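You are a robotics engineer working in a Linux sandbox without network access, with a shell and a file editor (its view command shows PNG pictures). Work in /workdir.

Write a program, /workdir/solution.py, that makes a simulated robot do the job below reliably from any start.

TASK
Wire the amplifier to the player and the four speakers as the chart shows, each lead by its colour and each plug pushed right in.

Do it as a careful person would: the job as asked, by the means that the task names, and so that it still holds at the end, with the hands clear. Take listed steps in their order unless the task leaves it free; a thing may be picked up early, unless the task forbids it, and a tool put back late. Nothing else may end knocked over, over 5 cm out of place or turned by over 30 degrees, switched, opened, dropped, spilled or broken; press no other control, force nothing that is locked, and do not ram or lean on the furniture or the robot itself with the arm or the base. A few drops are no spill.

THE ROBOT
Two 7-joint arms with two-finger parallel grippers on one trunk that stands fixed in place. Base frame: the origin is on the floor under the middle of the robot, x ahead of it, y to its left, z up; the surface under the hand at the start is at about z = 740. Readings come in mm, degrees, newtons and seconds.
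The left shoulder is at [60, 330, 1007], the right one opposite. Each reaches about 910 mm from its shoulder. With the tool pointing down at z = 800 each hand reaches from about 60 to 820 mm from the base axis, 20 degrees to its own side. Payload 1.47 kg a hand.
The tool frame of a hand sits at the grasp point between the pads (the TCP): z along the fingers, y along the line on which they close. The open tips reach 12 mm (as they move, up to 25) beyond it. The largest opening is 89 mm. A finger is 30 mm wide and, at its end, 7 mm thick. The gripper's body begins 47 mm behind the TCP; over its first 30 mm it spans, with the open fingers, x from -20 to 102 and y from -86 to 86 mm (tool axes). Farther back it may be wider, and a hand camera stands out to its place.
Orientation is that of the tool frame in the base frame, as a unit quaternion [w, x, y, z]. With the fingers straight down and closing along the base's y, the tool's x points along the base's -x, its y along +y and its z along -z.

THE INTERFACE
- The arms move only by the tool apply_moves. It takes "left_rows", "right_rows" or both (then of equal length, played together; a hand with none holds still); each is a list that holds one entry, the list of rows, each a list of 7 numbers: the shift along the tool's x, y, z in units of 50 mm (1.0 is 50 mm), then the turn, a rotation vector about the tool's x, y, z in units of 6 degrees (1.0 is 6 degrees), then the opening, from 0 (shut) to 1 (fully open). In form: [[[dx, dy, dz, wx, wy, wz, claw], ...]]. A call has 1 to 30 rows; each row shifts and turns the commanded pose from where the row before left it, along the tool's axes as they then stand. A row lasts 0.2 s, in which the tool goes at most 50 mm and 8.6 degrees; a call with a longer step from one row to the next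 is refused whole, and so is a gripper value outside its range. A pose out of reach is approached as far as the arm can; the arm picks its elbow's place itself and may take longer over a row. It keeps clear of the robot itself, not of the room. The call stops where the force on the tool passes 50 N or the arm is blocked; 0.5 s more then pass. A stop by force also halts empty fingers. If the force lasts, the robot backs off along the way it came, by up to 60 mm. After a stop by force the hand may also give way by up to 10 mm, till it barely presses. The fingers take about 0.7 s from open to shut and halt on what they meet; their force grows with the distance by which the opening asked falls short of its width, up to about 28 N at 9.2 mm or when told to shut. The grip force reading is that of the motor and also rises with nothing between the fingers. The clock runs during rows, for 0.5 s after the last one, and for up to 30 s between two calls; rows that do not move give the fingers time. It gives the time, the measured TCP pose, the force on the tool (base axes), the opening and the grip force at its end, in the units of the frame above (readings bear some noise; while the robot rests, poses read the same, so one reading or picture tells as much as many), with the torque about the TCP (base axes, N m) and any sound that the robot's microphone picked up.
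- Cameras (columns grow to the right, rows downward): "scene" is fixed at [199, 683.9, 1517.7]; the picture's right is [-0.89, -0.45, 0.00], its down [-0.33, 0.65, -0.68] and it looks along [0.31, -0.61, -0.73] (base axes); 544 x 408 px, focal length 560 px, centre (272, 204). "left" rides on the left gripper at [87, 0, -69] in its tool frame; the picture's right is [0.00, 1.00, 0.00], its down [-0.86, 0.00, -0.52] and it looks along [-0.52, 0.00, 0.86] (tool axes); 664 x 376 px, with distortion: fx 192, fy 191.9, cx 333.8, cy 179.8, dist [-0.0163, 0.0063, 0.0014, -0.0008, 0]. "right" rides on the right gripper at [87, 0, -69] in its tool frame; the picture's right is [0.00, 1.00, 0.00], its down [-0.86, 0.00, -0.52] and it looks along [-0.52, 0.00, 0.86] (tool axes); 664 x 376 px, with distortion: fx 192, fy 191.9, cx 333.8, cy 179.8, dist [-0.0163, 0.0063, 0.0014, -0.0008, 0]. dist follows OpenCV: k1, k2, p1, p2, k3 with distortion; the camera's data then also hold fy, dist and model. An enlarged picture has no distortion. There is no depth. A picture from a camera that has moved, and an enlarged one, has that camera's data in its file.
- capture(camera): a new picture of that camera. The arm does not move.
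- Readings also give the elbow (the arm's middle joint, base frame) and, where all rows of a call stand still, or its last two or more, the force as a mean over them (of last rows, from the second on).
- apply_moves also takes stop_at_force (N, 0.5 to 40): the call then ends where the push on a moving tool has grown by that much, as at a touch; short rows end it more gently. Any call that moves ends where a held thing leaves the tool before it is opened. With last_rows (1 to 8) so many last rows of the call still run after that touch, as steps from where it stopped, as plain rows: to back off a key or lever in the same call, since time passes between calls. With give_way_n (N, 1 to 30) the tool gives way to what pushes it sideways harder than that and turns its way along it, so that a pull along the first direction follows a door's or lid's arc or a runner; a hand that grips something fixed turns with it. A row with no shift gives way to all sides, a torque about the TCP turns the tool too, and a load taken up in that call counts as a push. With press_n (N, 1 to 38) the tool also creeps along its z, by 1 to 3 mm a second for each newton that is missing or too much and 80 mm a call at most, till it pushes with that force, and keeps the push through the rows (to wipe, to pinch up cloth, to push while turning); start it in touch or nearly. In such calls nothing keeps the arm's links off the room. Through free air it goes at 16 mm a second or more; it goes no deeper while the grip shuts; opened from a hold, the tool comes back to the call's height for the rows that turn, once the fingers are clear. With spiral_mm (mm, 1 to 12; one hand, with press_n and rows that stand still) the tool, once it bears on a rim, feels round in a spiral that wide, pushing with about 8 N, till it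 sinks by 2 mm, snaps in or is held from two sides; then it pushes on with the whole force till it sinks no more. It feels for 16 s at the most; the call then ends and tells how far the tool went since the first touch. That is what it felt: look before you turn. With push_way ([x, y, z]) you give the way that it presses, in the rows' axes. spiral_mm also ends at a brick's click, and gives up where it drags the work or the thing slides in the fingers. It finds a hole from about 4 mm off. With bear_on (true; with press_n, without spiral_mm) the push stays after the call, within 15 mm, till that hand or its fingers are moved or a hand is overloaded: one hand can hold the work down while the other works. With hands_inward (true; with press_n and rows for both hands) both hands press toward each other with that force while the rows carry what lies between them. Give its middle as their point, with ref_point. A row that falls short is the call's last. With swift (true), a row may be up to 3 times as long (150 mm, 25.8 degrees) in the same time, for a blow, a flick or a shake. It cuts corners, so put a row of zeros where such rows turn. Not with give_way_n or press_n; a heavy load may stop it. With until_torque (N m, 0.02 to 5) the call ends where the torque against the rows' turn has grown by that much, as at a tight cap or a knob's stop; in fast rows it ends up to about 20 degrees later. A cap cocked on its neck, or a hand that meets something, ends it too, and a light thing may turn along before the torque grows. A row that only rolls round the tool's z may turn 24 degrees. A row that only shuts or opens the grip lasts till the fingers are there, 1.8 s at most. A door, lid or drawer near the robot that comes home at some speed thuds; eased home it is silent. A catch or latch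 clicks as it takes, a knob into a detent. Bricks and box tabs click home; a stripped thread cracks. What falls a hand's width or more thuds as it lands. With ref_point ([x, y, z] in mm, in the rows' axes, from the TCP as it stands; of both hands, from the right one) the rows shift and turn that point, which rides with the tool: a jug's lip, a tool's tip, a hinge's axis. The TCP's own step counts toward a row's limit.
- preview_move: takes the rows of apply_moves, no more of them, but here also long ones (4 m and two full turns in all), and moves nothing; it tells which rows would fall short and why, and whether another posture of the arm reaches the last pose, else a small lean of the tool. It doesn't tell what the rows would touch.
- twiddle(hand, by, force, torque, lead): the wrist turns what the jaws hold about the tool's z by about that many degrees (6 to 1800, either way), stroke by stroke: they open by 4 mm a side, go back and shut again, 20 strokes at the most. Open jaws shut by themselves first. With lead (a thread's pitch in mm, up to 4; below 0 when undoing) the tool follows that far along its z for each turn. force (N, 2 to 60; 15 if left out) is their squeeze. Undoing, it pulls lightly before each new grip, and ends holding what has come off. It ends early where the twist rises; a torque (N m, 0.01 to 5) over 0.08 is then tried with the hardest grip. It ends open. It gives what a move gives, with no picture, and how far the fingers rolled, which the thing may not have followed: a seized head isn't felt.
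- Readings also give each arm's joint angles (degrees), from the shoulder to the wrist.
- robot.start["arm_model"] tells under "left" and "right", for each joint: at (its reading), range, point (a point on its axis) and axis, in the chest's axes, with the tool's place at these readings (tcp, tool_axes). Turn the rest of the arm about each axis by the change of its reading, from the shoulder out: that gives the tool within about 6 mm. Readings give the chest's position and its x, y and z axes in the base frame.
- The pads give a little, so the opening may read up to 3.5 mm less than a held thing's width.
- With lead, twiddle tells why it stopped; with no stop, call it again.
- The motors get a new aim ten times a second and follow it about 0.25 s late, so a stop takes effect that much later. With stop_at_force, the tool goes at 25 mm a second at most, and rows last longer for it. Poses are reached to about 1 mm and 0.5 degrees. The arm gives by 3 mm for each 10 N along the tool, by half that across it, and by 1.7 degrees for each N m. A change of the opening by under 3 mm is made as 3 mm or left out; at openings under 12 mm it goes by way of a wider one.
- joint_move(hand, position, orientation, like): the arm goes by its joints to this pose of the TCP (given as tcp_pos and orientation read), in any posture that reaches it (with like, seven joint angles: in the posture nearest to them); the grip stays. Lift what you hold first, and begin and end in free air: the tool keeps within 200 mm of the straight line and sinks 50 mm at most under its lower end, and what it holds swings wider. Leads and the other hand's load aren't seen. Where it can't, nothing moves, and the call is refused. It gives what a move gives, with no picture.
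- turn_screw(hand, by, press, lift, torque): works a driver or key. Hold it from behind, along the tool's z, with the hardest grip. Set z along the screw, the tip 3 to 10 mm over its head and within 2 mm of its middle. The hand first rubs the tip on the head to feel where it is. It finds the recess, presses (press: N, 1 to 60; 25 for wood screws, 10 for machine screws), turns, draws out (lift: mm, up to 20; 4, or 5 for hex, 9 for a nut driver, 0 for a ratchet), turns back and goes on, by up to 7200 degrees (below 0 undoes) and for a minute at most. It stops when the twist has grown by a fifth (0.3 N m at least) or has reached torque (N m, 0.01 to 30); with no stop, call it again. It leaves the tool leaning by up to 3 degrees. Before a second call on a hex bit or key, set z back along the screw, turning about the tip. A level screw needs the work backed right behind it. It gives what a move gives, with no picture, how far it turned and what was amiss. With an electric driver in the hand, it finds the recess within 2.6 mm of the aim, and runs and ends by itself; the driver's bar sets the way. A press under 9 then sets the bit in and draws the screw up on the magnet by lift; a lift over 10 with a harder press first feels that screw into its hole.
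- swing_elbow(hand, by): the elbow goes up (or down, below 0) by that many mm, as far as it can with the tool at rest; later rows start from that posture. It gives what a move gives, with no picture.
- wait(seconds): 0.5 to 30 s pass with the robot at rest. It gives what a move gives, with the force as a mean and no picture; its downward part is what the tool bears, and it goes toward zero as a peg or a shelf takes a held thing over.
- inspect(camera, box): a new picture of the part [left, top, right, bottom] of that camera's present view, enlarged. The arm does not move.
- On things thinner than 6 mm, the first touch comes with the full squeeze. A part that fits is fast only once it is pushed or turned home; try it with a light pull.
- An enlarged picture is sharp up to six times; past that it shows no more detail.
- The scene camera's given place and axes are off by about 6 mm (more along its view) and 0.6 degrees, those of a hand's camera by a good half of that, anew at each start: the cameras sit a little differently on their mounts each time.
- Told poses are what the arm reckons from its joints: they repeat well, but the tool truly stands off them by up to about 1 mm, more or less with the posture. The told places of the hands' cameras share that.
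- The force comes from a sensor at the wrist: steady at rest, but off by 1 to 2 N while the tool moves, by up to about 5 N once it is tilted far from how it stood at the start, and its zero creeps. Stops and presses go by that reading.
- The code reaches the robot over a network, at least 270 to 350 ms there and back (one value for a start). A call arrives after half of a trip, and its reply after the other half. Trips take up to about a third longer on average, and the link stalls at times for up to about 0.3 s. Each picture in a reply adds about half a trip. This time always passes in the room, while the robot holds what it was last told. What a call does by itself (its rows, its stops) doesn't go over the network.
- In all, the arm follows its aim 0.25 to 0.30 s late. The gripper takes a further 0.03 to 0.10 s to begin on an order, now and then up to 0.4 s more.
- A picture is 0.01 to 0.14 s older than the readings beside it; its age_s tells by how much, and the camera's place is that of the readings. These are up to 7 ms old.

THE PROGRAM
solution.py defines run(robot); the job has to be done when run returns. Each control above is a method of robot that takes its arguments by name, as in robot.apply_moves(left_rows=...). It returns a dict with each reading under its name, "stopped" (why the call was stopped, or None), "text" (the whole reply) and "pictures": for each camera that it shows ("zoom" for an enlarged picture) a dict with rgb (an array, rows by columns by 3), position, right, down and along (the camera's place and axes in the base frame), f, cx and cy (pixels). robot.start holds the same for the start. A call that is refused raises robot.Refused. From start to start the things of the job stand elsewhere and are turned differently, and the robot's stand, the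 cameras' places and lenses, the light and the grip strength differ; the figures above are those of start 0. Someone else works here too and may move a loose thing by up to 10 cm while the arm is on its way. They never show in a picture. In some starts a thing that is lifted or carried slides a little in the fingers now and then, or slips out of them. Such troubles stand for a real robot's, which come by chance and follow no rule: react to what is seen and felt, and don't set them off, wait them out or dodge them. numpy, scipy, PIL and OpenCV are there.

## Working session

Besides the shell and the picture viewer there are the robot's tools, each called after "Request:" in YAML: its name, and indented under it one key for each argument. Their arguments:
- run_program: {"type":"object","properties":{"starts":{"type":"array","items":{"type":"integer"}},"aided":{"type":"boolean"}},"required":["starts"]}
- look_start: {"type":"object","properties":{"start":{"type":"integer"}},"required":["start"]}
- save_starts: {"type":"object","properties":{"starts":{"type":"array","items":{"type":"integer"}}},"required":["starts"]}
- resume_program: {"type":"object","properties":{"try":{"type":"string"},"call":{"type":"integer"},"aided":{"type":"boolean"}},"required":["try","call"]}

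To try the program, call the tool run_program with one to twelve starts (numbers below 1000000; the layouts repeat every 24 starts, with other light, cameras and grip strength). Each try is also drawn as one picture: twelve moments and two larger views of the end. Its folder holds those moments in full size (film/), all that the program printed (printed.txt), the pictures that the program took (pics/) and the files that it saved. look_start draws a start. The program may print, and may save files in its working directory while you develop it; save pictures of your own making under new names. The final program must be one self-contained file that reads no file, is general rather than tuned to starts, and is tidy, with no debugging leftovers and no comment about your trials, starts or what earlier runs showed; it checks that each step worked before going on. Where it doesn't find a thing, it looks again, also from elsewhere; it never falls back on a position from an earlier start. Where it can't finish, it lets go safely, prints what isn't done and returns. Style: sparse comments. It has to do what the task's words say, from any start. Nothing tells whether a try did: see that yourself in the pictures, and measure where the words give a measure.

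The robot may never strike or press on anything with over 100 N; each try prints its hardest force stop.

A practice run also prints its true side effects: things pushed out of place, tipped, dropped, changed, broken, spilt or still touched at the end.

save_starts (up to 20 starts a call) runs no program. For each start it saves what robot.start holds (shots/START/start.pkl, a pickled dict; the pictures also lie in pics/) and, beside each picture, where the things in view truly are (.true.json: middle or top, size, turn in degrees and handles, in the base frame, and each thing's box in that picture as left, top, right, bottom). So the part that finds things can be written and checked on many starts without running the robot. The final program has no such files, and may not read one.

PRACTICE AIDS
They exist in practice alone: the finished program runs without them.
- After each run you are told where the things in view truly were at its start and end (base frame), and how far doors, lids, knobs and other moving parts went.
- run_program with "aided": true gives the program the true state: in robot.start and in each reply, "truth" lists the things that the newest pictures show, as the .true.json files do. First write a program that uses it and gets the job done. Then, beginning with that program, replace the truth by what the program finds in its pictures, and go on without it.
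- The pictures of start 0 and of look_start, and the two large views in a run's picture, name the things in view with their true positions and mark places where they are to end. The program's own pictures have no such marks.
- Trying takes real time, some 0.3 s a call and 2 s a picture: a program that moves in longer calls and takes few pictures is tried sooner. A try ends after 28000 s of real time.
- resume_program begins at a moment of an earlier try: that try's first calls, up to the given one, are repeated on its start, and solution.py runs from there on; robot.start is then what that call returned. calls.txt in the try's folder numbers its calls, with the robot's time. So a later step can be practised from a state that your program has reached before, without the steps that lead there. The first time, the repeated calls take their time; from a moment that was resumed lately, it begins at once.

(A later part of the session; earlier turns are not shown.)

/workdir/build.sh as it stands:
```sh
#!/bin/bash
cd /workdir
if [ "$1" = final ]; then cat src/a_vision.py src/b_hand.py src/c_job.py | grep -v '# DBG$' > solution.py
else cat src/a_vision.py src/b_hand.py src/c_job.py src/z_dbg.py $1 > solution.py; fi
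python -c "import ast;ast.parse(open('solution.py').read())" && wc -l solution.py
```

View /workdir/tmp/m0.png

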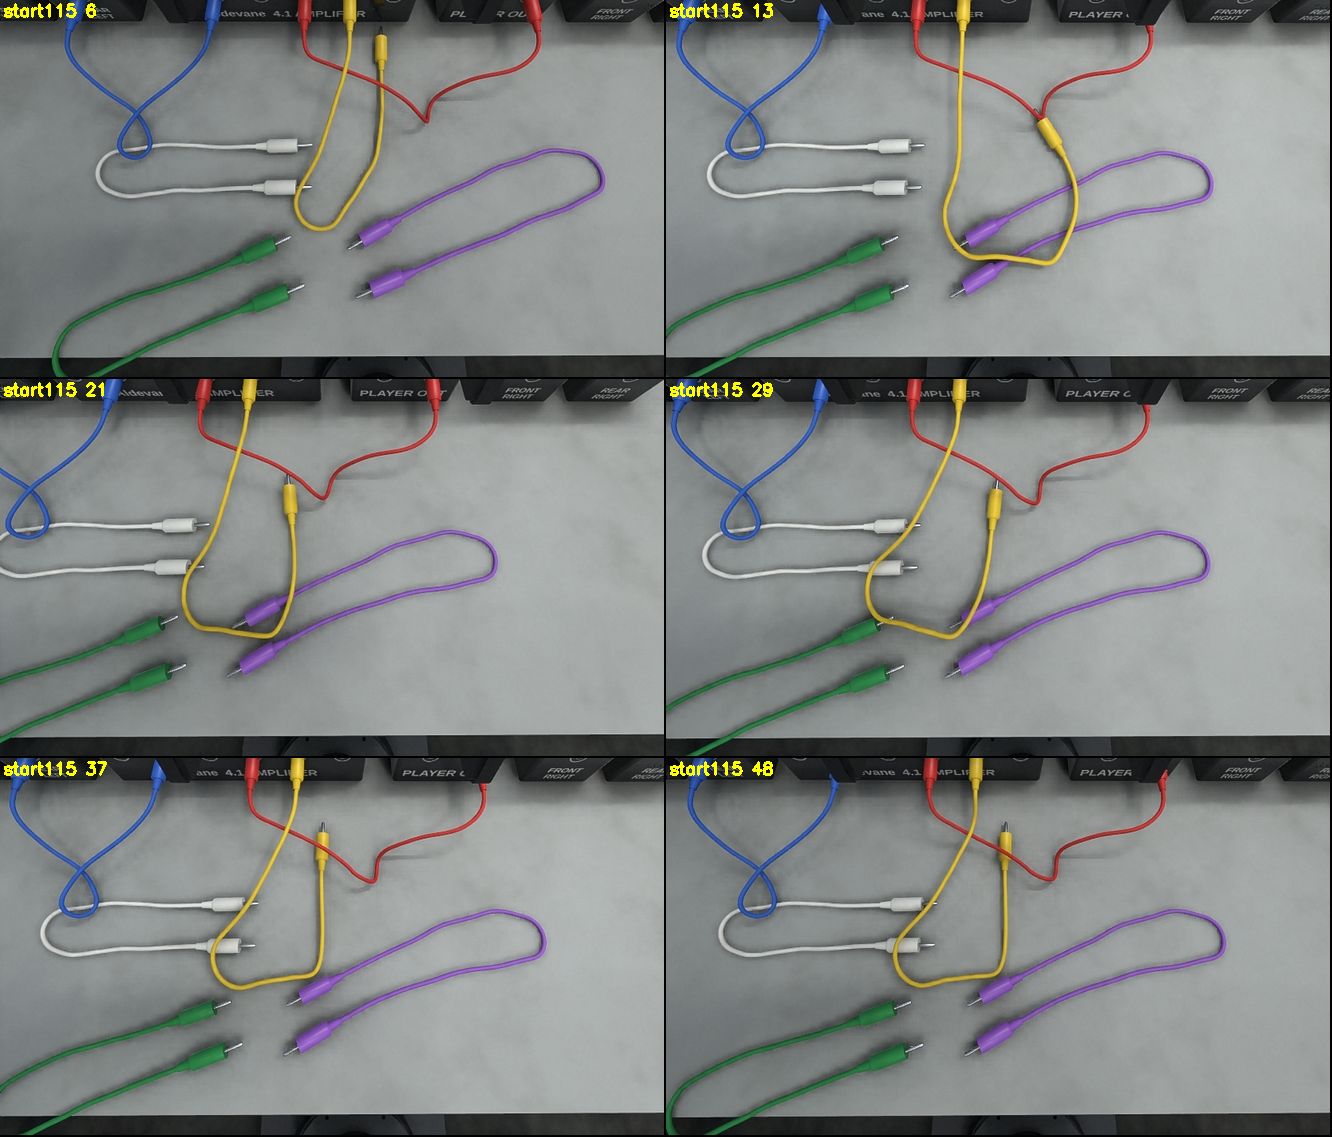

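```bash
cd /workdir && for r in '026_*' '027_*' '033_*'; do python tmp/sm.py "$r" -f | grep "^==\|covered" | cut -c1-200 | grep -B1 covered | grep -v "^--"; done
```

```text
== 026_start98
  [510] yellow S v56 ((426.1,-4.6,744.7),90.9,-1.68,0.62) g1.56 r (-268.5,0,29,0,18) (covered) z0.00 h21.1/6.7 LAY1.55
== 026_start100
  [1873] purple S v272 ((554.6,336.5,745.1),34.7,-1.70,0.53) g1.65 l (34.9,0,39,0,23) (covered) z0.00 h20.3/2.80 LAY4.5
== 026_start102
  [717] white S v83 ((399.1,80.2,745.4),-48.1,-1.68,0.71) g1.48 r (-48.2,0,29,0,23) (covered) z0.00 h20.5/6.5 LAY1.05
== 026_start103
  [744] yellow S v90 ((489.6,112.2,746.9),108.6,-7.4,0.56) g4.6 l (107.7,0,-30,5.5,18) (covered) z2.50 TUG1.16/75.0 pull(-0.41,(336.7,118.8,742.0)) !!the fingers closed to 0.0 mm(v92) R(F,None) R(F,No
  [824] yellow S v102 ((492.3,108.3,746.1),113.3,-0.23,0.44) g7.5 l (111.7,0,-30,5.5,18) (crowded,covered) z5.35 TUG0.90/110.0 pull(-0.56,(306.5,120.0,742.0)) push:PLA
  [1461] yellow S v196 ((348.2,-63.9,747.3),-159.6,10.4,0.78) g2.67 r (-159.7,0,29,0,23) (covered) z0.28 h19.9/6.3 LAY0.59
== 026_start105
  [716] yellow S v79 ((406.1,94.5,745.8),103.9,10.3,0.71) g1.77 l (102.6,0,-22,0,23) (covered) z0.00 h20.8/12.0 LAY2.05
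== 027_start100
  [745] white S v78 ((448.1,247.7,746.9),-123.2,-1.47,0.63) g1.56 l (237.4,0,29,0,18) (covered) z0.00 h20.7/6.8 LAY1.42
== 027_start103
  [592] yellow S v62 ((490.6,112.8,745.6),109.4,-4.6,0.73) g5.5 l (107.6,0,-30,5.5,18) (covered) z3.34 TUG1.43/120.0 pull(-0.13,(302.5,18.3,742.0)) push:PLA
  [688] yellow S v71 ((481.0,119.7,747.4),94.8,-5.2,0.66) g2.44 l (95.4,0,-30,5.5,18) (covered) z0.32 h19.1/3.3 LAY3.2
== 027_start108
  [1067] white S v184 ((355.1,226.3,745.7),-81.3,-4.8,0.66) g1.67 l (276.5,0,-16,0,23) (covered) z0.00 h20.3/12.2 LAY3.4
  [1111] white S v190 ((385.7,211.9,746.3),-79.5,-4.5,0.70) g1.83 l (279.3,0,-8,0,23) (covered) z0.00 h21.4/12.2 LAY1.25
  [2663] red S v479 ((423.5,136.0,746.2),-56.1,-3.1,0.74) g2.24 l (302.1,0,39,-5.5,18) (covered) z0.37 h19.7/5.3 LAY1.42
== 027_start109
  [622] yellow S v68 ((397.3,262.2,749.8),139.5,-5.7,0.82) g2.41 l (139.5,0,-30,0,23) (crowded,covered) z0.51 h22.5/3.6 LAY5.7
  [967] white S v103 ((393.8,205.1,744.7),-85.5,-2.23,0.61) g1.65 l (273.6,0,39,0,23) (covered) z0.00 h20.3/5.3 LAY1.49
== 027_start110
  [415] yellow S v47 ((372.9,17.2,747.1),113.3,-6.0,0.70) g2.00 r (-245.7,0,12,0,23) (crowded,covered) z0.80 h22.3/11.1 LAY3.0 <left the tool>
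  [475] yellow S v53 ((377.8,23.2,747.0),113.2,-4.1,0.70) g2.38 r (-247.3,0,-30,5.5,23) (covered) z0.04 h19.6/3.6 LAY1.31
  [734] yellow S v79 ((416.2,-47.9,745.8),28.9,2.45,0.70) g2.07 r (28.9,0,-22,0,23) (covered) z0.00 h20.6/11.7 LAY0.71 <CAUGHT(405.6,-57.7,848.5)(0.10,0.20,-0.80)> <CAUGHT(408.1,-53.2,855.4)(0.70,0.30
  [811] yellow S v86 ((389.7,-65.3,749.6),1.51,-16.9,0.49) g1.92 r (1.51,0,12,0,23) (covered) z0.12 h21.3/10.8 LAY0.88 push:PLA
== 027_start112
  [867] white S v96 ((384.1,87.5,745.5),-66.1,1.16,0.58) g1.20 r (-66.7,0,12,0,23) (covered) z0.00 h20.9/11.8 LAY0.95
== 027_start117
  [364] blue S v31 ((355.6,198.7,746.2),-14.3,-2.78,0.83) g1.82 l (-14.8,0,3,0,23) (covered) z0.17 h20.5/12.0 LAY0.62
== 033_start108
  [1252] purple S v190 ((369.5,205.0,752.3),-0.74,2.18,0.82) g1.50 l (-0.74,2.18,0,12,0,23) (covered) z0.00 h20.8/11.0 LAY1.46
== 033_start124
  [697] white S v98 ((444.1,247.2,746.6),-123.4,-0.74,0.69) g1.67 l (236.2,0.00,0,-16,0,23) (covered) z0.00 h20.9/12.0 LAY1.12
  [1216] purple S v178 ((471.6,70.0,747.9),-177.7,-12.9,0.78) g1.67 r (-177.7,-12.9,0,-16,0,23) (covered) z0.00 h24.9/11.2 LAY1.71
  [1274] purple S v186 ((438.1,24.6,745.7),-166.1,-1.19,0.75) g1.88 r (-166.6,0.00,0,-8,0,23) (covered) z0.04 h22.0/11.2 LAY1.21
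```

```bash
cd /workdir && rm -rf src_v8 && cp -r src src_v8 && ./build.sh
```

```text
1656 solution.py
```

Request:
run_program:
  starts: [127,128,129,130,131,132,133,134,135,136,137,139]

```text
start 127: the program ran to its end; ended at 1437 s after 684 calls; force stops 0; side effects: none; picture: runs/037_start127/film.png
truly, at the start (base frame, mm): white audio lead middle [395.0, 231.0, 743.0]; white jack plug middle [396.0, 132.0, 746.0], turned 170.0 degrees; white jack plug middle [360.0, 138.0, 746.0], turned 170.0 degrees; red audio lead middle [488.0, -75.0, 743.0]; red jack plug middle [504.0, 24.0, 746.0], turned 1.0 degrees; red jack plug middle [468.0, 23.0, 746.0], turned -179.0 degrees; green audio lead middle [321.0, 275.0, 743.0]; green jack plug middle [317.0, 177.0, 746.0], turned 167.0 degrees; green jack plug middle [282.0, 185.0, 746.0], turned 167.0 degrees; blue audio lead middle [448.0, 300.0, 755.0]; blue jack plug middle [496.0, 255.0, 746.0], turned -163.0 degrees; blue jack plug middle [461.0, 245.0, 746.0], turned 17.0 degrees; yellow audio lead middle [450.0, 12.0, 742.0]; yellow jack plug middle [489.0, 115.0, 746.0], turned 21.0 degrees; yellow jack plug middle [456.0, 102.0, 746.0], turned -159.0 degrees; purple audio lead middle [322.0, -55.0, 742.0]
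truly, at the end (base frame, mm): white audio lead middle [447.0, 56.0, 767.0]; white jack plug middle [524.0, 159.0, 785.0], turned 101.0 degrees; white jack plug middle [524.0, -48.0, 785.0], turned -93.0 degrees; red audio lead middle [448.0, 16.0, 767.0]; red jack plug middle [524.0, 117.0, 785.0], turned -91.0 degrees; red jack plug middle [524.0, -91.0, 785.0], turned -91.0 degrees; green audio lead middle [440.0, 332.0, 772.0]; green jack plug middle [524.0, 420.0, 785.0], turned 93.0 degrees; green jack plug middle [524.0, 243.0, 785.0], turned -91.0 degrees; blue audio lead middle [469.0, 264.0, 778.0]; blue jack plug middle [524.0, 331.0, 785.0], turned -97.0 degrees; blue jack plug middle [524.0, 201.0, 785.0], turned -92.0 degrees; yellow audio lead middle [447.0, -44.0, 764.0]; yellow jack plug middle [524.0, -180.0, 785.0], turned 88.0 degrees; yellow jack plug middle [524.0, 75.0, 785.0], turned 90.0 degrees; purple audio lead middle [435.0, -118.0, 764.0]

start 128: the program ran to its end; ended at 2812 s after 1491 calls; force stops 0; side effects: none; picture: runs/037_start128/film.png
truly, at the start (base frame, mm): white audio lead middle [389.0, 326.0, 743.0]; white jack plug middle [453.0, 250.0, 746.0], turned -149.0 degrees; white jack plug middle [423.0, 232.0, 746.0], turned -153.0 degrees; red audio lead middle [494.0, -96.0, 743.0]; red jack plug middle [519.0, 1.0, 746.0], turned -4.0 degrees; red jack plug middle [483.0, 4.0, 746.0], turned 177.0 degrees; green audio lead middle [371.0, 326.0, 745.0]; green jack plug middle [370.0, 224.0, 746.0], turned -111.0 degrees; green jack plug middle [334.0, 237.0, 746.0], turned -11.0 degrees; blue audio lead middle [537.0, 197.0, 743.0]; blue jack plug middle [511.0, 101.0, 746.0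], turned 149.0 degrees; blue jack plug middle [480.0, 119.0, 746.0], turned -32.0 degrees; yellow audio lead middle [383.0, -26.0, 744.0]; yellow jack plug middle [380.0, 86.0, 746.0], turned 14.0 degrees; yellow jack plug middle [344.0, 80.0, 746.0], turned 12.0 degrees; purple audio lead middle [418.0, -124.0, 743.0]
truly, at the end (base frame, mm): white audio lead middle [496.0, 58.0, 767.0]; white jack plug middle [574.0, 159.0, 785.0], turned 92.0 degrees; white jack plug middle [573.0, -46.0, 785.0], turned -91.0 degrees; red audio lead middle [496.0, 12.0, 766.0]; red jack plug middle [574.0, -90.0, 785.0], turned 89.0 degrees; red jack plug middle [574.0, 117.0, 785.0], turned -89.0 degrees; green audio lead middle [554.0, 356.0, 774.0]; green jack plug middle [574.0, 243.0, 785.0], turned 90.0 degrees; green jack plug middle [569.0, 405.0, 764.0], turned 24.0 degrees; blue audio lead middle [485.0, 263.0, 765.0]; blue jack plug middle [574.0, 329.0, 785.0], turned 96.0 degrees; blue jack plug middle [574.0, 201.0, 785.0], turned -91.0 degrees; yellow audio lead middle [492.0, -47.0, 762.0]; yellow jack plug middle [574.0, -175.0, 785.0], turned -90.0 degrees; yellow jack plug middle [574.0, 75.0, 785.0], turned -89.0 degrees; purple audio lead middle [519.0, -129.0, 776.0]

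start 129: the program ran to its end; ended at 1369 s after 646 calls; force stops 0; side effects: none; picture: runs/037_start129/film.png
truly, at the start (base frame, mm): white audio lead middle [394.0, 264.0, 743.0]; white jack plug middle [398.0, 165.0, 746.0], turned 173.0 degrees; white jack plug middle [363.0, 170.0, 746.0], turned 172.0 degrees; red audio lead middle [494.0, 5.0, 743.0]; red jack plug middle [483.0, 104.0, 746.0], turned 19.0 degrees; red jack plug middle [449.0, 93.0, 746.0], turned -161.0 degrees; green audio lead middle [274.0, 375.0, 743.0]; green jack plug middle [317.0, 286.0, 746.0], turned -165.0 degrees; green jack plug middle [282.0, 277.0, 746.0], turned -165.0 degrees; blue audio lead middle [465.0, 318.0, 743.0]; blue jack plug middle [482.0, 221.0, 746.0], turned -179.0 degrees; blue jack plug middle [446.0, 222.0, 746.0], turned -179.0 degrees; yellow audio lead middle [412.0, -15.0, 742.0]; yellow jack plug middle [406.0, 97.0, 746.0], turned 12.0 degrees; yellow jack plug middle [371.0, 89.0, 746.0], turned -167.0 degrees; purple audio lead middle [319.0, -68.0, 742.0]
truly, at the end (base frame, mm): white audio lead middle [442.0, 117.0, 776.0]; white jack plug middle [524.0, 216.0, 785.0], turned -94.0 degrees; white jack plug middle [524.0, 18.0, 785.0], turned -91.0 degrees; red audio lead middle [450.0, 76.0, 773.0]; red jack plug middle [524.0, 174.0, 785.0], turned -90.0 degrees; red jack plug middle [524.0, -26.0, 785.0], turned -90.0 degrees; green audio lead middle [443.0, 394.0, 766.0]; green jack plug middle [524.0, 485.0, 785.0], turned -111.0 degrees; green jack plug middle [524.0, 301.0, 785.0], turned -92.0 degrees; blue audio lead middle [443.0, 322.0, 768.0]; blue jack plug middle [523.0, 259.0, 785.0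], turned -91.0 degrees; blue jack plug middle [524.0, 385.0, 785.0], turned -90.0 degrees; yellow audio lead middle [444.0, 5.0, 772.0]; yellow jack plug middle [524.0, 132.0, 785.0], turned 91.0 degrees; yellow jack plug middle [524.0, -121.0, 785.0], turned -90.0 degrees; purple audio lead middle [440.0, -66.0, 767.0]

start 130: the program ran to its end; ended at 1236 s after 591 calls; force stops 0; side effects: none; picture: runs/037_start130/film.png
truly, at the start (base frame, mm): white audio lead middle [310.0, 296.0, 743.0]; white jack plug middle [348.0, 204.0, 746.0], turned -168.0 degrees; white jack plug middle [313.0, 196.0, 746.0], turned -168.0 degrees; red audio lead middle [388.0, -53.0, 744.0]; red jack plug middle [424.0, 41.0, 746.0], turned 171.0 degrees; red jack plug middle [388.0, 47.0, 746.0], turned 168.0 degrees; green audio lead middle [237.0, 230.0, 743.0]; green jack plug middle [267.0, 136.0, 746.0], turned -173.0 degrees; green jack plug middle [231.0, 131.0, 746.0], turned -173.0 degrees; blue audio lead middle [425.0, 251.0, 743.0]; blue jack plug middle [435.0, 153.0, 746.0], turned 176.0 degrees; blue jack plug middle [399.0, 156.0, 746.0], turned 177.0 degrees; yellow audio lead middle [360.0, 11.0, 742.0]; yellow jack plug middle [364.0, 123.0, 746.0], turned 7.0 degrees; yellow jack plug middle [328.0, 118.0, 746.0], turned -172.0 degrees; purple audio lead middle [281.0, -90.0, 742.0]
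truly, at the end (base frame, mm): white audio lead middle [394.0, 59.0, 769.0]; white jack plug middle [474.0, 158.0, 785.0], turned -93.0 degrees; white jack plug middle [474.0, -42.0, 785.0], turned -91.0 degrees; red audio lead middle [395.0, 12.0, 764.0]; red jack plug middle [474.0, -86.0, 785.0], turned 87.0 degrees; red jack plug middle [474.0, 117.0, 785.0], turned -89.0 degrees; green audio lead middle [390.0, 334.0, 770.0]; green jack plug middle [474.0, 423.0, 785.0], turned -96.0 degrees; green jack plug middle [474.0, 243.0, 785.0], turned -91.0 degrees; blue audio lead middle [386.0, 268.0, 764.0]; blue jack plug middle [474.0, 332.0, 785.0], turned -90.0 degrees; blue jack plug middle [474.0, 201.0, 785.0], turned -91.0 degrees; yellow audio lead middle [423.0, -56.0, 778.0]; yellow jack plug middle [474.0, -178.0, 785.0], turned 89.0 degrees; yellow jack plug middle [474.0, 74.0, 785.0], turned 69.0 degrees; purple audio lead middle [390.0, -124.0, 765.0]

start 131: the program ran to its end; ended at 1400 s after 682 calls; force stops 0; side effects: none; picture: runs/037_start131/film.png
truly, at the start (base frame, mm): white audio lead middle [451.0, 398.0, 743.0]; white jack plug middle [442.0, 299.0, 746.0], turned -112.0 degrees; white jack plug middle [407.0, 308.0, 746.0], turned 164.0 degrees; red audio lead middle [478.0, 59.0, 747.0]; red jack plug middle [520.0, 149.0, 746.0], turned -16.0 degrees; red jack plug middle [485.0, 159.0, 746.0], turned 166.0 degrees; green audio lead middle [446.0, 287.0, 743.0]; green jack plug middle [415.0, 194.0, 746.0], turned 151.0 degrees; green jack plug middle [384.0, 211.0, 746.0], turned 151.0 degrees; blue audio lead middle [526.0, 358.0, 743.0]; blue jack plug middle [527.0, 258.0, 746.0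], turned 159.0 degrees; blue jack plug middle [494.0, 271.0, 746.0], turned -21.0 degrees; yellow audio lead middle [469.0, -47.0, 742.0]; yellow jack plug middle [456.0, 65.0, 746.0], turned 16.0 degrees; yellow jack plug middle [421.0, 55.0, 746.0], turned -164.0 degrees; purple audio lead middle [367.0, -43.0, 742.0]
truly, at the end (base frame, mm): white audio lead middle [499.0, 154.0, 768.0]; white jack plug middle [574.0, 256.0, 785.0], turned 90.0 degrees; white jack plug middle [574.0, 72.0, 785.0], turned 108.0 degrees; red audio lead middle [491.0, 120.0, 765.0]; red jack plug middle [574.0, 28.0, 785.0], turned -72.0 degrees; red jack plug middle [574.0, 213.0, 785.0], turned -89.0 degrees; green audio lead middle [526.0, 435.0, 772.0]; green jack plug middle [574.0, 519.0, 785.0], turned 92.0 degrees; green jack plug middle [574.0, 340.0, 785.0], turned 90.0 degrees; blue audio lead middle [486.0, 356.0, 762.0]; blue jack plug middle [574.0, 421.0, 785.0], turned 91.0 degrees; blue jack plug middle [574.0, 298.0, 785.0], turned -91.0 degrees; yellow audio lead middle [489.0, 47.0, 764.0]; yellow jack plug middle [574.0, -77.0, 785.0], turned -86.0 degrees; yellow jack plug middle [574.0, 171.0, 785.0], turned -89.0 degrees; purple audio lead middle [489.0, -27.0, 766.0]

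start 132: the program ran to its end; ended at 1433 s after 680 calls; force stops 0; side effects: none; picture: runs/037_start132/film.png
truly, at the start (base frame, mm): white audio lead middle [322.0, 318.0, 743.0]; white jack plug middle [354.0, 224.0, 746.0], turned -171.0 degrees; white jack plug middle [318.0, 219.0, 746.0], turned -171.0 degrees; red audio lead middle [447.0, 39.0, 743.0]; red jack plug middle [457.0, 139.0, 746.0], turned 6.0 degrees; red jack plug middle [422.0, 135.0, 746.0], turned -174.0 degrees; green audio lead middle [261.0, 423.0, 743.0]; green jack plug middle [284.0, 327.0, 746.0], turned -177.0 degrees; green jack plug middle [248.0, 325.0, 746.0], turned -177.0 degrees; blue audio lead middle [402.0, 434.0, 743.0]; blue jack plug middle [422.0, 338.0, 746.0], turned -177.0 degrees; blue jack plug middle [386.0, 337.0, 746.0], turned -177.0 degrees; yellow audio lead middle [243.0, 98.0, 742.0]; yellow jack plug middle [276.0, 205.0, 746.0], turned 168.0 degrees; yellow jack plug middle [240.0, 210.0, 746.0], turned 173.0 degrees; purple audio lead middle [318.0, 18.0, 742.0]
truly, at the end (base frame, mm): white audio lead middle [396.0, 153.0, 770.0]; white jack plug middle [474.0, 257.0, 785.0], turned -117.0 degrees; white jack plug middle [474.0, 48.0, 785.0], turned -91.0 degrees; red audio lead middle [412.0, 110.0, 772.0]; red jack plug middle [474.0, 4.0, 785.0], turned -93.0 degrees; red jack plug middle [474.0, 215.0, 785.0], turned -90.0 degrees; green audio lead middle [391.0, 434.0, 770.0]; green jack plug middle [474.0, 524.0, 785.0], turned -125.0 degrees; green jack plug middle [474.0, 342.0, 785.0], turned -91.0 degrees; blue audio lead middle [385.0, 365.0, 764.0]; blue jack plug middle [474.0, 429.0, 785.0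], turned -109.0 degrees; blue jack plug middle [474.0, 300.0, 785.0], turned -91.0 degrees; yellow audio lead middle [415.0, 26.0, 772.0]; yellow jack plug middle [474.0, -77.0, 785.0], turned -51.0 degrees; yellow jack plug middle [474.0, 173.0, 785.0], turned -88.0 degrees; purple audio lead middle [422.0, -24.0, 780.0]

start 133: the program ran to its end; ended at 1635 s after 747 calls; force stops 0; side effects: none; picture: runs/037_start133/film.png
truly, at the start (base frame, mm): white audio lead middle [352.0, 301.0, 743.0]; white jack plug middle [354.0, 202.0, 746.0], turned 171.0 degrees; white jack plug middle [318.0, 208.0, 746.0], turned 171.0 degrees; red audio lead middle [327.0, -7.0, 743.0]; red jack plug middle [345.0, 91.0, 746.0], turned 0.0 degrees; red jack plug middle [309.0, 91.0, 746.0], turned -180.0 degrees; green audio lead middle [258.0, 267.0, 743.0]; green jack plug middle [260.0, 168.0, 746.0], turned 171.0 degrees; green jack plug middle [225.0, 175.0, 746.0], turned 171.0 degrees; blue audio lead middle [432.0, 126.0, 746.0]; blue jack plug middle [423.0, 32.0, 746.0], turned 173.0 degrees; blue jack plug middle [387.0, 36.0, 746.0], turned 173.0 degrees; yellow audio lead middle [435.0, 8.0, 742.0]; yellow jack plug middle [430.0, 122.0, 746.0], turned 20.0 degrees; yellow jack plug middle [397.0, 110.0, 746.0], turned -162.0 degrees; purple audio lead middle [224.0, -175.0, 742.0]
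truly, at the end (base frame, mm): white audio lead middle [396.0, 65.0, 768.0]; white jack plug middle [474.0, 165.0, 785.0], turned -89.0 degrees; white jack plug middle [474.0, -37.0, 785.0], turned -91.0 degrees; red audio lead middle [396.0, 18.0, 763.0]; red jack plug middle [474.0, -81.0, 785.0], turned -81.0 degrees; red jack plug middle [474.0, 123.0, 785.0], turned -87.0 degrees; green audio lead middle [392.0, 339.0, 765.0]; green jack plug middle [474.0, 426.0, 785.0], turned 102.0 degrees; green jack plug middle [474.0, 249.0, 785.0], turned -92.0 degrees; blue audio lead middle [434.0, 205.0, 780.0]; blue jack plug middle [472.0, 312.0, 785.0], turned -86.0 degrees; blue jack plug middle [474.0, 207.0, 785.0], turned -89.0 degrees; yellow audio lead middle [439.0, 12.0, 784.0]; yellow jack plug middle [474.0, -147.0, 785.0], turned 88.0 degrees; yellow jack plug middle [474.0, 82.0, 785.0], turned 39.0 degrees; purple audio lead middle [390.0, -118.0, 764.0]

start 134: the program ran to its end; ended at 1460 s after 670 calls; force stops 0; side effects: none; picture: runs/037_start134/film.png
truly, at the start (base frame, mm): white audio lead middle [319.0, 192.0, 745.0]; white jack plug middle [348.0, 94.0, 746.0], turned -172.0 degrees; white jack plug middle [304.0, 94.0, 746.0], turned -164.0 degrees; red audio lead middle [397.0, -46.0, 744.0]; red jack plug middle [430.0, 46.0, 746.0], turned 163.0 degrees; red jack plug middle [396.0, 56.0, 746.0], turned 163.0 degrees; green audio lead middle [300.0, 196.0, 744.0]; green jack plug middle [265.0, 102.0, 746.0], turned -34.0 degrees; green jack plug middle [233.0, 125.0, 746.0], turned -30.0 degrees; blue audio lead middle [434.0, 255.0, 743.0]; blue jack plug middle [419.0, 156.0, 746.0],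 turned 152.0 degrees; blue jack plug middle [387.0, 173.0, 746.0], turned -28.0 degrees; yellow audio lead middle [391.0, -173.0, 742.0]; yellow jack plug middle [364.0, -64.0, 746.0], turned 22.0 degrees; yellow jack plug middle [331.0, -78.0, 746.0], turned -157.0 degrees; purple audio lead middle [279.0, -111.0, 742.0]
truly, at the end (base frame, mm): white audio lead middle [432.0, 92.0, 785.0]; white jack plug middle [474.0, 158.0, 785.0], turned -92.0 degrees; white jack plug middle [474.0, -44.0, 785.0], turned -92.0 degrees; red audio lead middle [425.0, -2.0, 774.0]; red jack plug middle [474.0, 115.0, 785.0], turned -89.0 degrees; red jack plug middle [474.0, -88.0, 785.0], turned -89.0 degrees; green audio lead middle [429.0, 291.0, 784.0]; green jack plug middle [472.0, 418.0, 785.0], turned 93.0 degrees; green jack plug middle [474.0, 241.0, 785.0], turned 91.0 degrees; blue audio lead middle [386.0, 261.0, 764.0]; blue jack plug middle [474.0, 333.0, 785.0], turned 106.0 degrees; blue jack plug middle [474.0, 200.0, 785.0], turned -92.0 degrees; yellow audio lead middle [417.0, -58.0, 772.0]; yellow jack plug middle [474.0, -181.0, 785.0], turned -90.0 degrees; yellow jack plug middle [474.0, 73.0, 785.0], turned -87.0 degrees; purple audio lead middle [387.0, -122.0, 765.0]

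start 135: the program ran to its end; ended at 1996 s after 967 calls; force stops 0; side effects: none; picture: runs/037_start135/film.png
truly, at the start (base frame, mm): white audio lead middle [351.0, 320.0, 743.0]; white jack plug middle [365.0, 220.0, 746.0], turned 174.0 degrees; white jack plug middle [329.0, 224.0, 746.0], turned 174.0 degrees; red audio lead middle [414.0, -110.0, 743.0]; red jack plug middle [418.0, -10.0, 746.0], turned 8.0 degrees; red jack plug middle [383.0, -15.0, 746.0], turned -172.0 degrees; green audio lead middle [315.0, 196.0, 743.0]; green jack plug middle [320.0, 97.0, 746.0], turned 172.0 degrees; green jack plug middle [284.0, 102.0, 746.0], turned 172.0 degrees; blue audio lead middle [414.0, 188.0, 743.0]; blue jack plug middle [404.0, 90.0, 746.0], turned 165.0 degrees; blue jack plug middle [370.0, 100.0, 746.0], turned 165.0 degrees; yellow audio lead middle [351.0, -87.0, 744.0]; yellow jack plug middle [371.0, 17.0, 746.0], turned 2.0 degrees; yellow jack plug middle [341.0, 29.0, 746.0], turned -177.0 degrees; purple audio lead middle [315.0, -83.0, 744.0]
truly, at the end (base frame, mm): white audio lead middle [397.0, 64.0, 767.0]; white jack plug middle [474.0, 168.0, 785.0], turned -92.0 degrees; white jack plug middle [474.0, -40.0, 785.0], turned -96.0 degrees; red audio lead middle [397.0, 20.0, 764.0]; red jack plug middle [474.0, -84.0, 785.0], turned -87.0 degrees; red jack plug middle [473.0, 126.0, 785.0], turned -89.0 degrees; green audio lead middle [388.0, 342.0, 780.0]; green jack plug middle [474.0, 431.0, 785.0], turned -92.0 degrees; green jack plug middle [474.0, 252.0, 785.0], turned -91.0 degrees; blue audio lead middle [387.0, 283.0, 771.0]; blue jack plug middle [474.0, 339.0, 785.0], turned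 -93.0 degrees; blue jack plug middle [474.0, 210.0, 785.0], turned -90.0 degrees; yellow audio lead middle [394.0, -51.0, 764.0]; yellow jack plug middle [474.0, -182.0, 785.0], turned -87.0 degrees; yellow jack plug middle [474.0, 84.0, 785.0], turned -89.0 degrees; purple audio lead middle [390.0, -116.0, 765.0]

start 136: the program ran to its end; ended at 1213 s after 555 calls; force stops 0; side effects: none; picture: runs/037_start136/film.png
truly, at the start (base frame, mm): white audio lead middle [323.0, 331.0, 743.0]; white jack plug middle [351.0, 235.0, 746.0], turned -174.0 degrees; white jack plug middle [315.0, 232.0, 746.0], turned 6.0 degrees; red audio lead middle [374.0, -107.0, 743.0]; red jack plug middle [424.0, -20.0, 746.0], turned -20.0 degrees; red jack plug middle [390.0, -8.0, 746.0], turned 161.0 degrees; green audio lead middle [298.0, 225.0, 743.0]; green jack plug middle [308.0, 125.0, 746.0], turned 156.0 degrees; green jack plug middle [275.0, 140.0, 746.0], turned -169.0 degrees; blue audio lead middle [383.0, 185.0, 743.0]; blue jack plug middle [431.0, 105.0, 746.0], turned -147.0 degrees; blue jack plug middle [401.0, 86.0, 746.0], turned 33.0 degrees; yellow audio lead middle [313.0, -101.0, 742.0]; yellow jack plug middle [348.0, 6.0, 746.0], turned -13.0 degrees; yellow jack plug middle [314.0, 12.0, 746.0], turned 171.0 degrees; purple audio lead middle [250.0, -82.0, 742.0]
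truly, at the end (base frame, mm): white audio lead middle [415.0, 62.0, 777.0]; white jack plug middle [474.0, -42.0, 785.0], turned 90.0 degrees; white jack plug middle [474.0, 167.0, 785.0], turned 91.0 degrees; red audio lead middle [397.0, 18.0, 764.0]; red jack plug middle [474.0, -86.0, 785.0], turned 23.0 degrees; red jack plug middle [474.0, 125.0, 785.0], turned -88.0 degrees; green audio lead middle [393.0, 333.0, 769.0]; green jack plug middle [474.0, 426.0, 785.0], turned 96.0 degrees; green jack plug middle [474.0, 251.0, 785.0], turned -92.0 degrees; blue audio lead middle [386.0, 282.0, 765.0]; blue jack plug middle [474.0, 333.0, 785.0], turned 95.0 degrees; blue jack plug middle [474.0, 209.0, 785.0], turned -91.0 degrees; yellow audio lead middle [393.0, -49.0, 765.0]; yellow jack plug middle [474.0, -181.0, 785.0], turned 88.0 degrees; yellow jack plug middle [474.0, 83.0, 785.0], turned -89.0 degrees; purple audio lead middle [390.0, -117.0, 765.0]

start 137: the program ran to its end; ended at 1129 s after 508 calls; force stops 0; side effects: none; picture: runs/037_start137/film.png
truly, at the start (base frame, mm): white audio lead middle [434.0, 261.0, 743.0]; white jack plug middle [441.0, 161.0, 746.0], turned -2.0 degrees; white jack plug middle [407.0, 167.0, 746.0], turned 172.0 degrees; red audio lead middle [507.0, -51.0, 743.0]; red jack plug middle [532.0, 46.0, 746.0], turned -5.0 degrees; red jack plug middle [496.0, 48.0, 746.0], turned 176.0 degrees; green audio lead middle [380.0, 206.0, 743.0]; green jack plug middle [370.0, 110.0, 746.0], turned -27.0 degrees; green jack plug middle [335.0, 117.0, 746.0], turned 162.0 degrees; blue audio lead middle [522.0, 236.0, 743.0]; blue jack plug middle [519.0, 137.0, 746.0], turned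 169.0 degrees; blue jack plug middle [484.0, 145.0, 746.0], turned 169.0 degrees; yellow audio lead middle [441.0, -122.0, 742.0]; yellow jack plug middle [458.0, -11.0, 746.0], turned 1.0 degrees; yellow jack plug middle [422.0, -12.0, 746.0], turned -178.0 degrees; purple audio lead middle [311.0, -120.0, 741.0]
truly, at the end (base frame, mm): white audio lead middle [495.0, 66.0, 768.0]; white jack plug middle [574.0, 166.0, 785.0], turned 96.0 degrees; white jack plug middle [574.0, -36.0, 785.0], turned -91.0 degrees; red audio lead middle [496.0, 23.0, 769.0]; red jack plug middle [574.0, 124.0, 785.0], turned -90.0 degrees; red jack plug middle [574.0, -80.0, 785.0], turned -91.0 degrees; green audio lead middle [489.0, 336.0, 770.0]; green jack plug middle [574.0, 419.0, 785.0], turned 96.0 degrees; green jack plug middle [574.0, 250.0, 785.0], turned -92.0 degrees; blue audio lead middle [484.0, 268.0, 764.0]; blue jack plug middle [574.0, 327.0, 785.0], turned 96.0 degrees; blue jack plug middle [574.0, 208.0, 785.0], turned -91.0 degrees; yellow audio lead middle [492.0, -50.0, 764.0]; yellow jack plug middle [574.0, -180.0, 785.0], turned 86.0 degrees; yellow jack plug middle [573.0, 82.0, 785.0], turned -89.0 degrees; purple audio lead middle [489.0, -117.0, 766.0]

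start 139: the program ran to its end; ended at 1420 s after 677 calls; force stops 0; side effects: none; picture: runs/037_start139/film.png
truly, at the start (base frame, mm): white audio lead middle [433.0, 240.0, 743.0]; white jack plug middle [453.0, 142.0, 746.0], turned -179.0 degrees; white jack plug middle [417.0, 142.0, 746.0], turned -179.0 degrees; red audio lead middle [533.0, -60.0, 743.0]; red jack plug middle [529.0, 42.0, 746.0], turned 30.0 degrees; red jack plug middle [498.0, 24.0, 746.0], turned -150.0 degrees; green audio lead middle [320.0, 242.0, 743.0]; green jack plug middle [369.0, 156.0, 746.0], turned -161.0 degrees; green jack plug middle [335.0, 144.0, 746.0], turned -161.0 degrees; blue audio lead middle [536.0, 305.0, 743.0]; blue jack plug middle [540.0, 207.0, 746.0], turned 173.0 degrees; blue jack plug middle [504.0, 212.0, 746.0], turned 173.0 degrees; yellow audio lead middle [420.0, -150.0, 745.0]; yellow jack plug middle [441.0, -41.0, 746.0], turned -3.0 degrees; yellow jack plug middle [412.0, -37.0, 746.0], turned -6.0 degrees; purple audio lead middle [406.0, -54.0, 742.0]
truly, at the end (base frame, mm): white audio lead middle [496.0, 58.0, 771.0]; white jack plug middle [574.0, 161.0, 785.0], turned 105.0 degrees; white jack plug middle [574.0, -46.0, 785.0], turned -91.0 degrees; red audio lead middle [512.0, 12.0, 770.0]; red jack plug middle [574.0, 119.0, 785.0], turned -89.0 degrees; red jack plug middle [574.0, -90.0, 785.0], turned 88.0 degrees; green audio lead middle [492.0, 336.0, 766.0]; green jack plug middle [574.0, 425.0, 785.0], turned -91.0 degrees; green jack plug middle [574.0, 245.0, 785.0], turned -91.0 degrees; blue audio lead middle [494.0, 268.0, 768.0]; blue jack plug middle [574.0, 203.0, 785.0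], turned -91.0 degrees; blue jack plug middle [574.0, 334.0, 785.0], turned -90.0 degrees; yellow audio lead middle [493.0, -55.0, 767.0]; yellow jack plug middle [574.0, 77.0, 785.0], turned 100.0 degrees; yellow jack plug middle [574.0, -187.0, 785.0], turned -92.0 degrees; purple audio lead middle [489.0, -121.0, 766.0]
```

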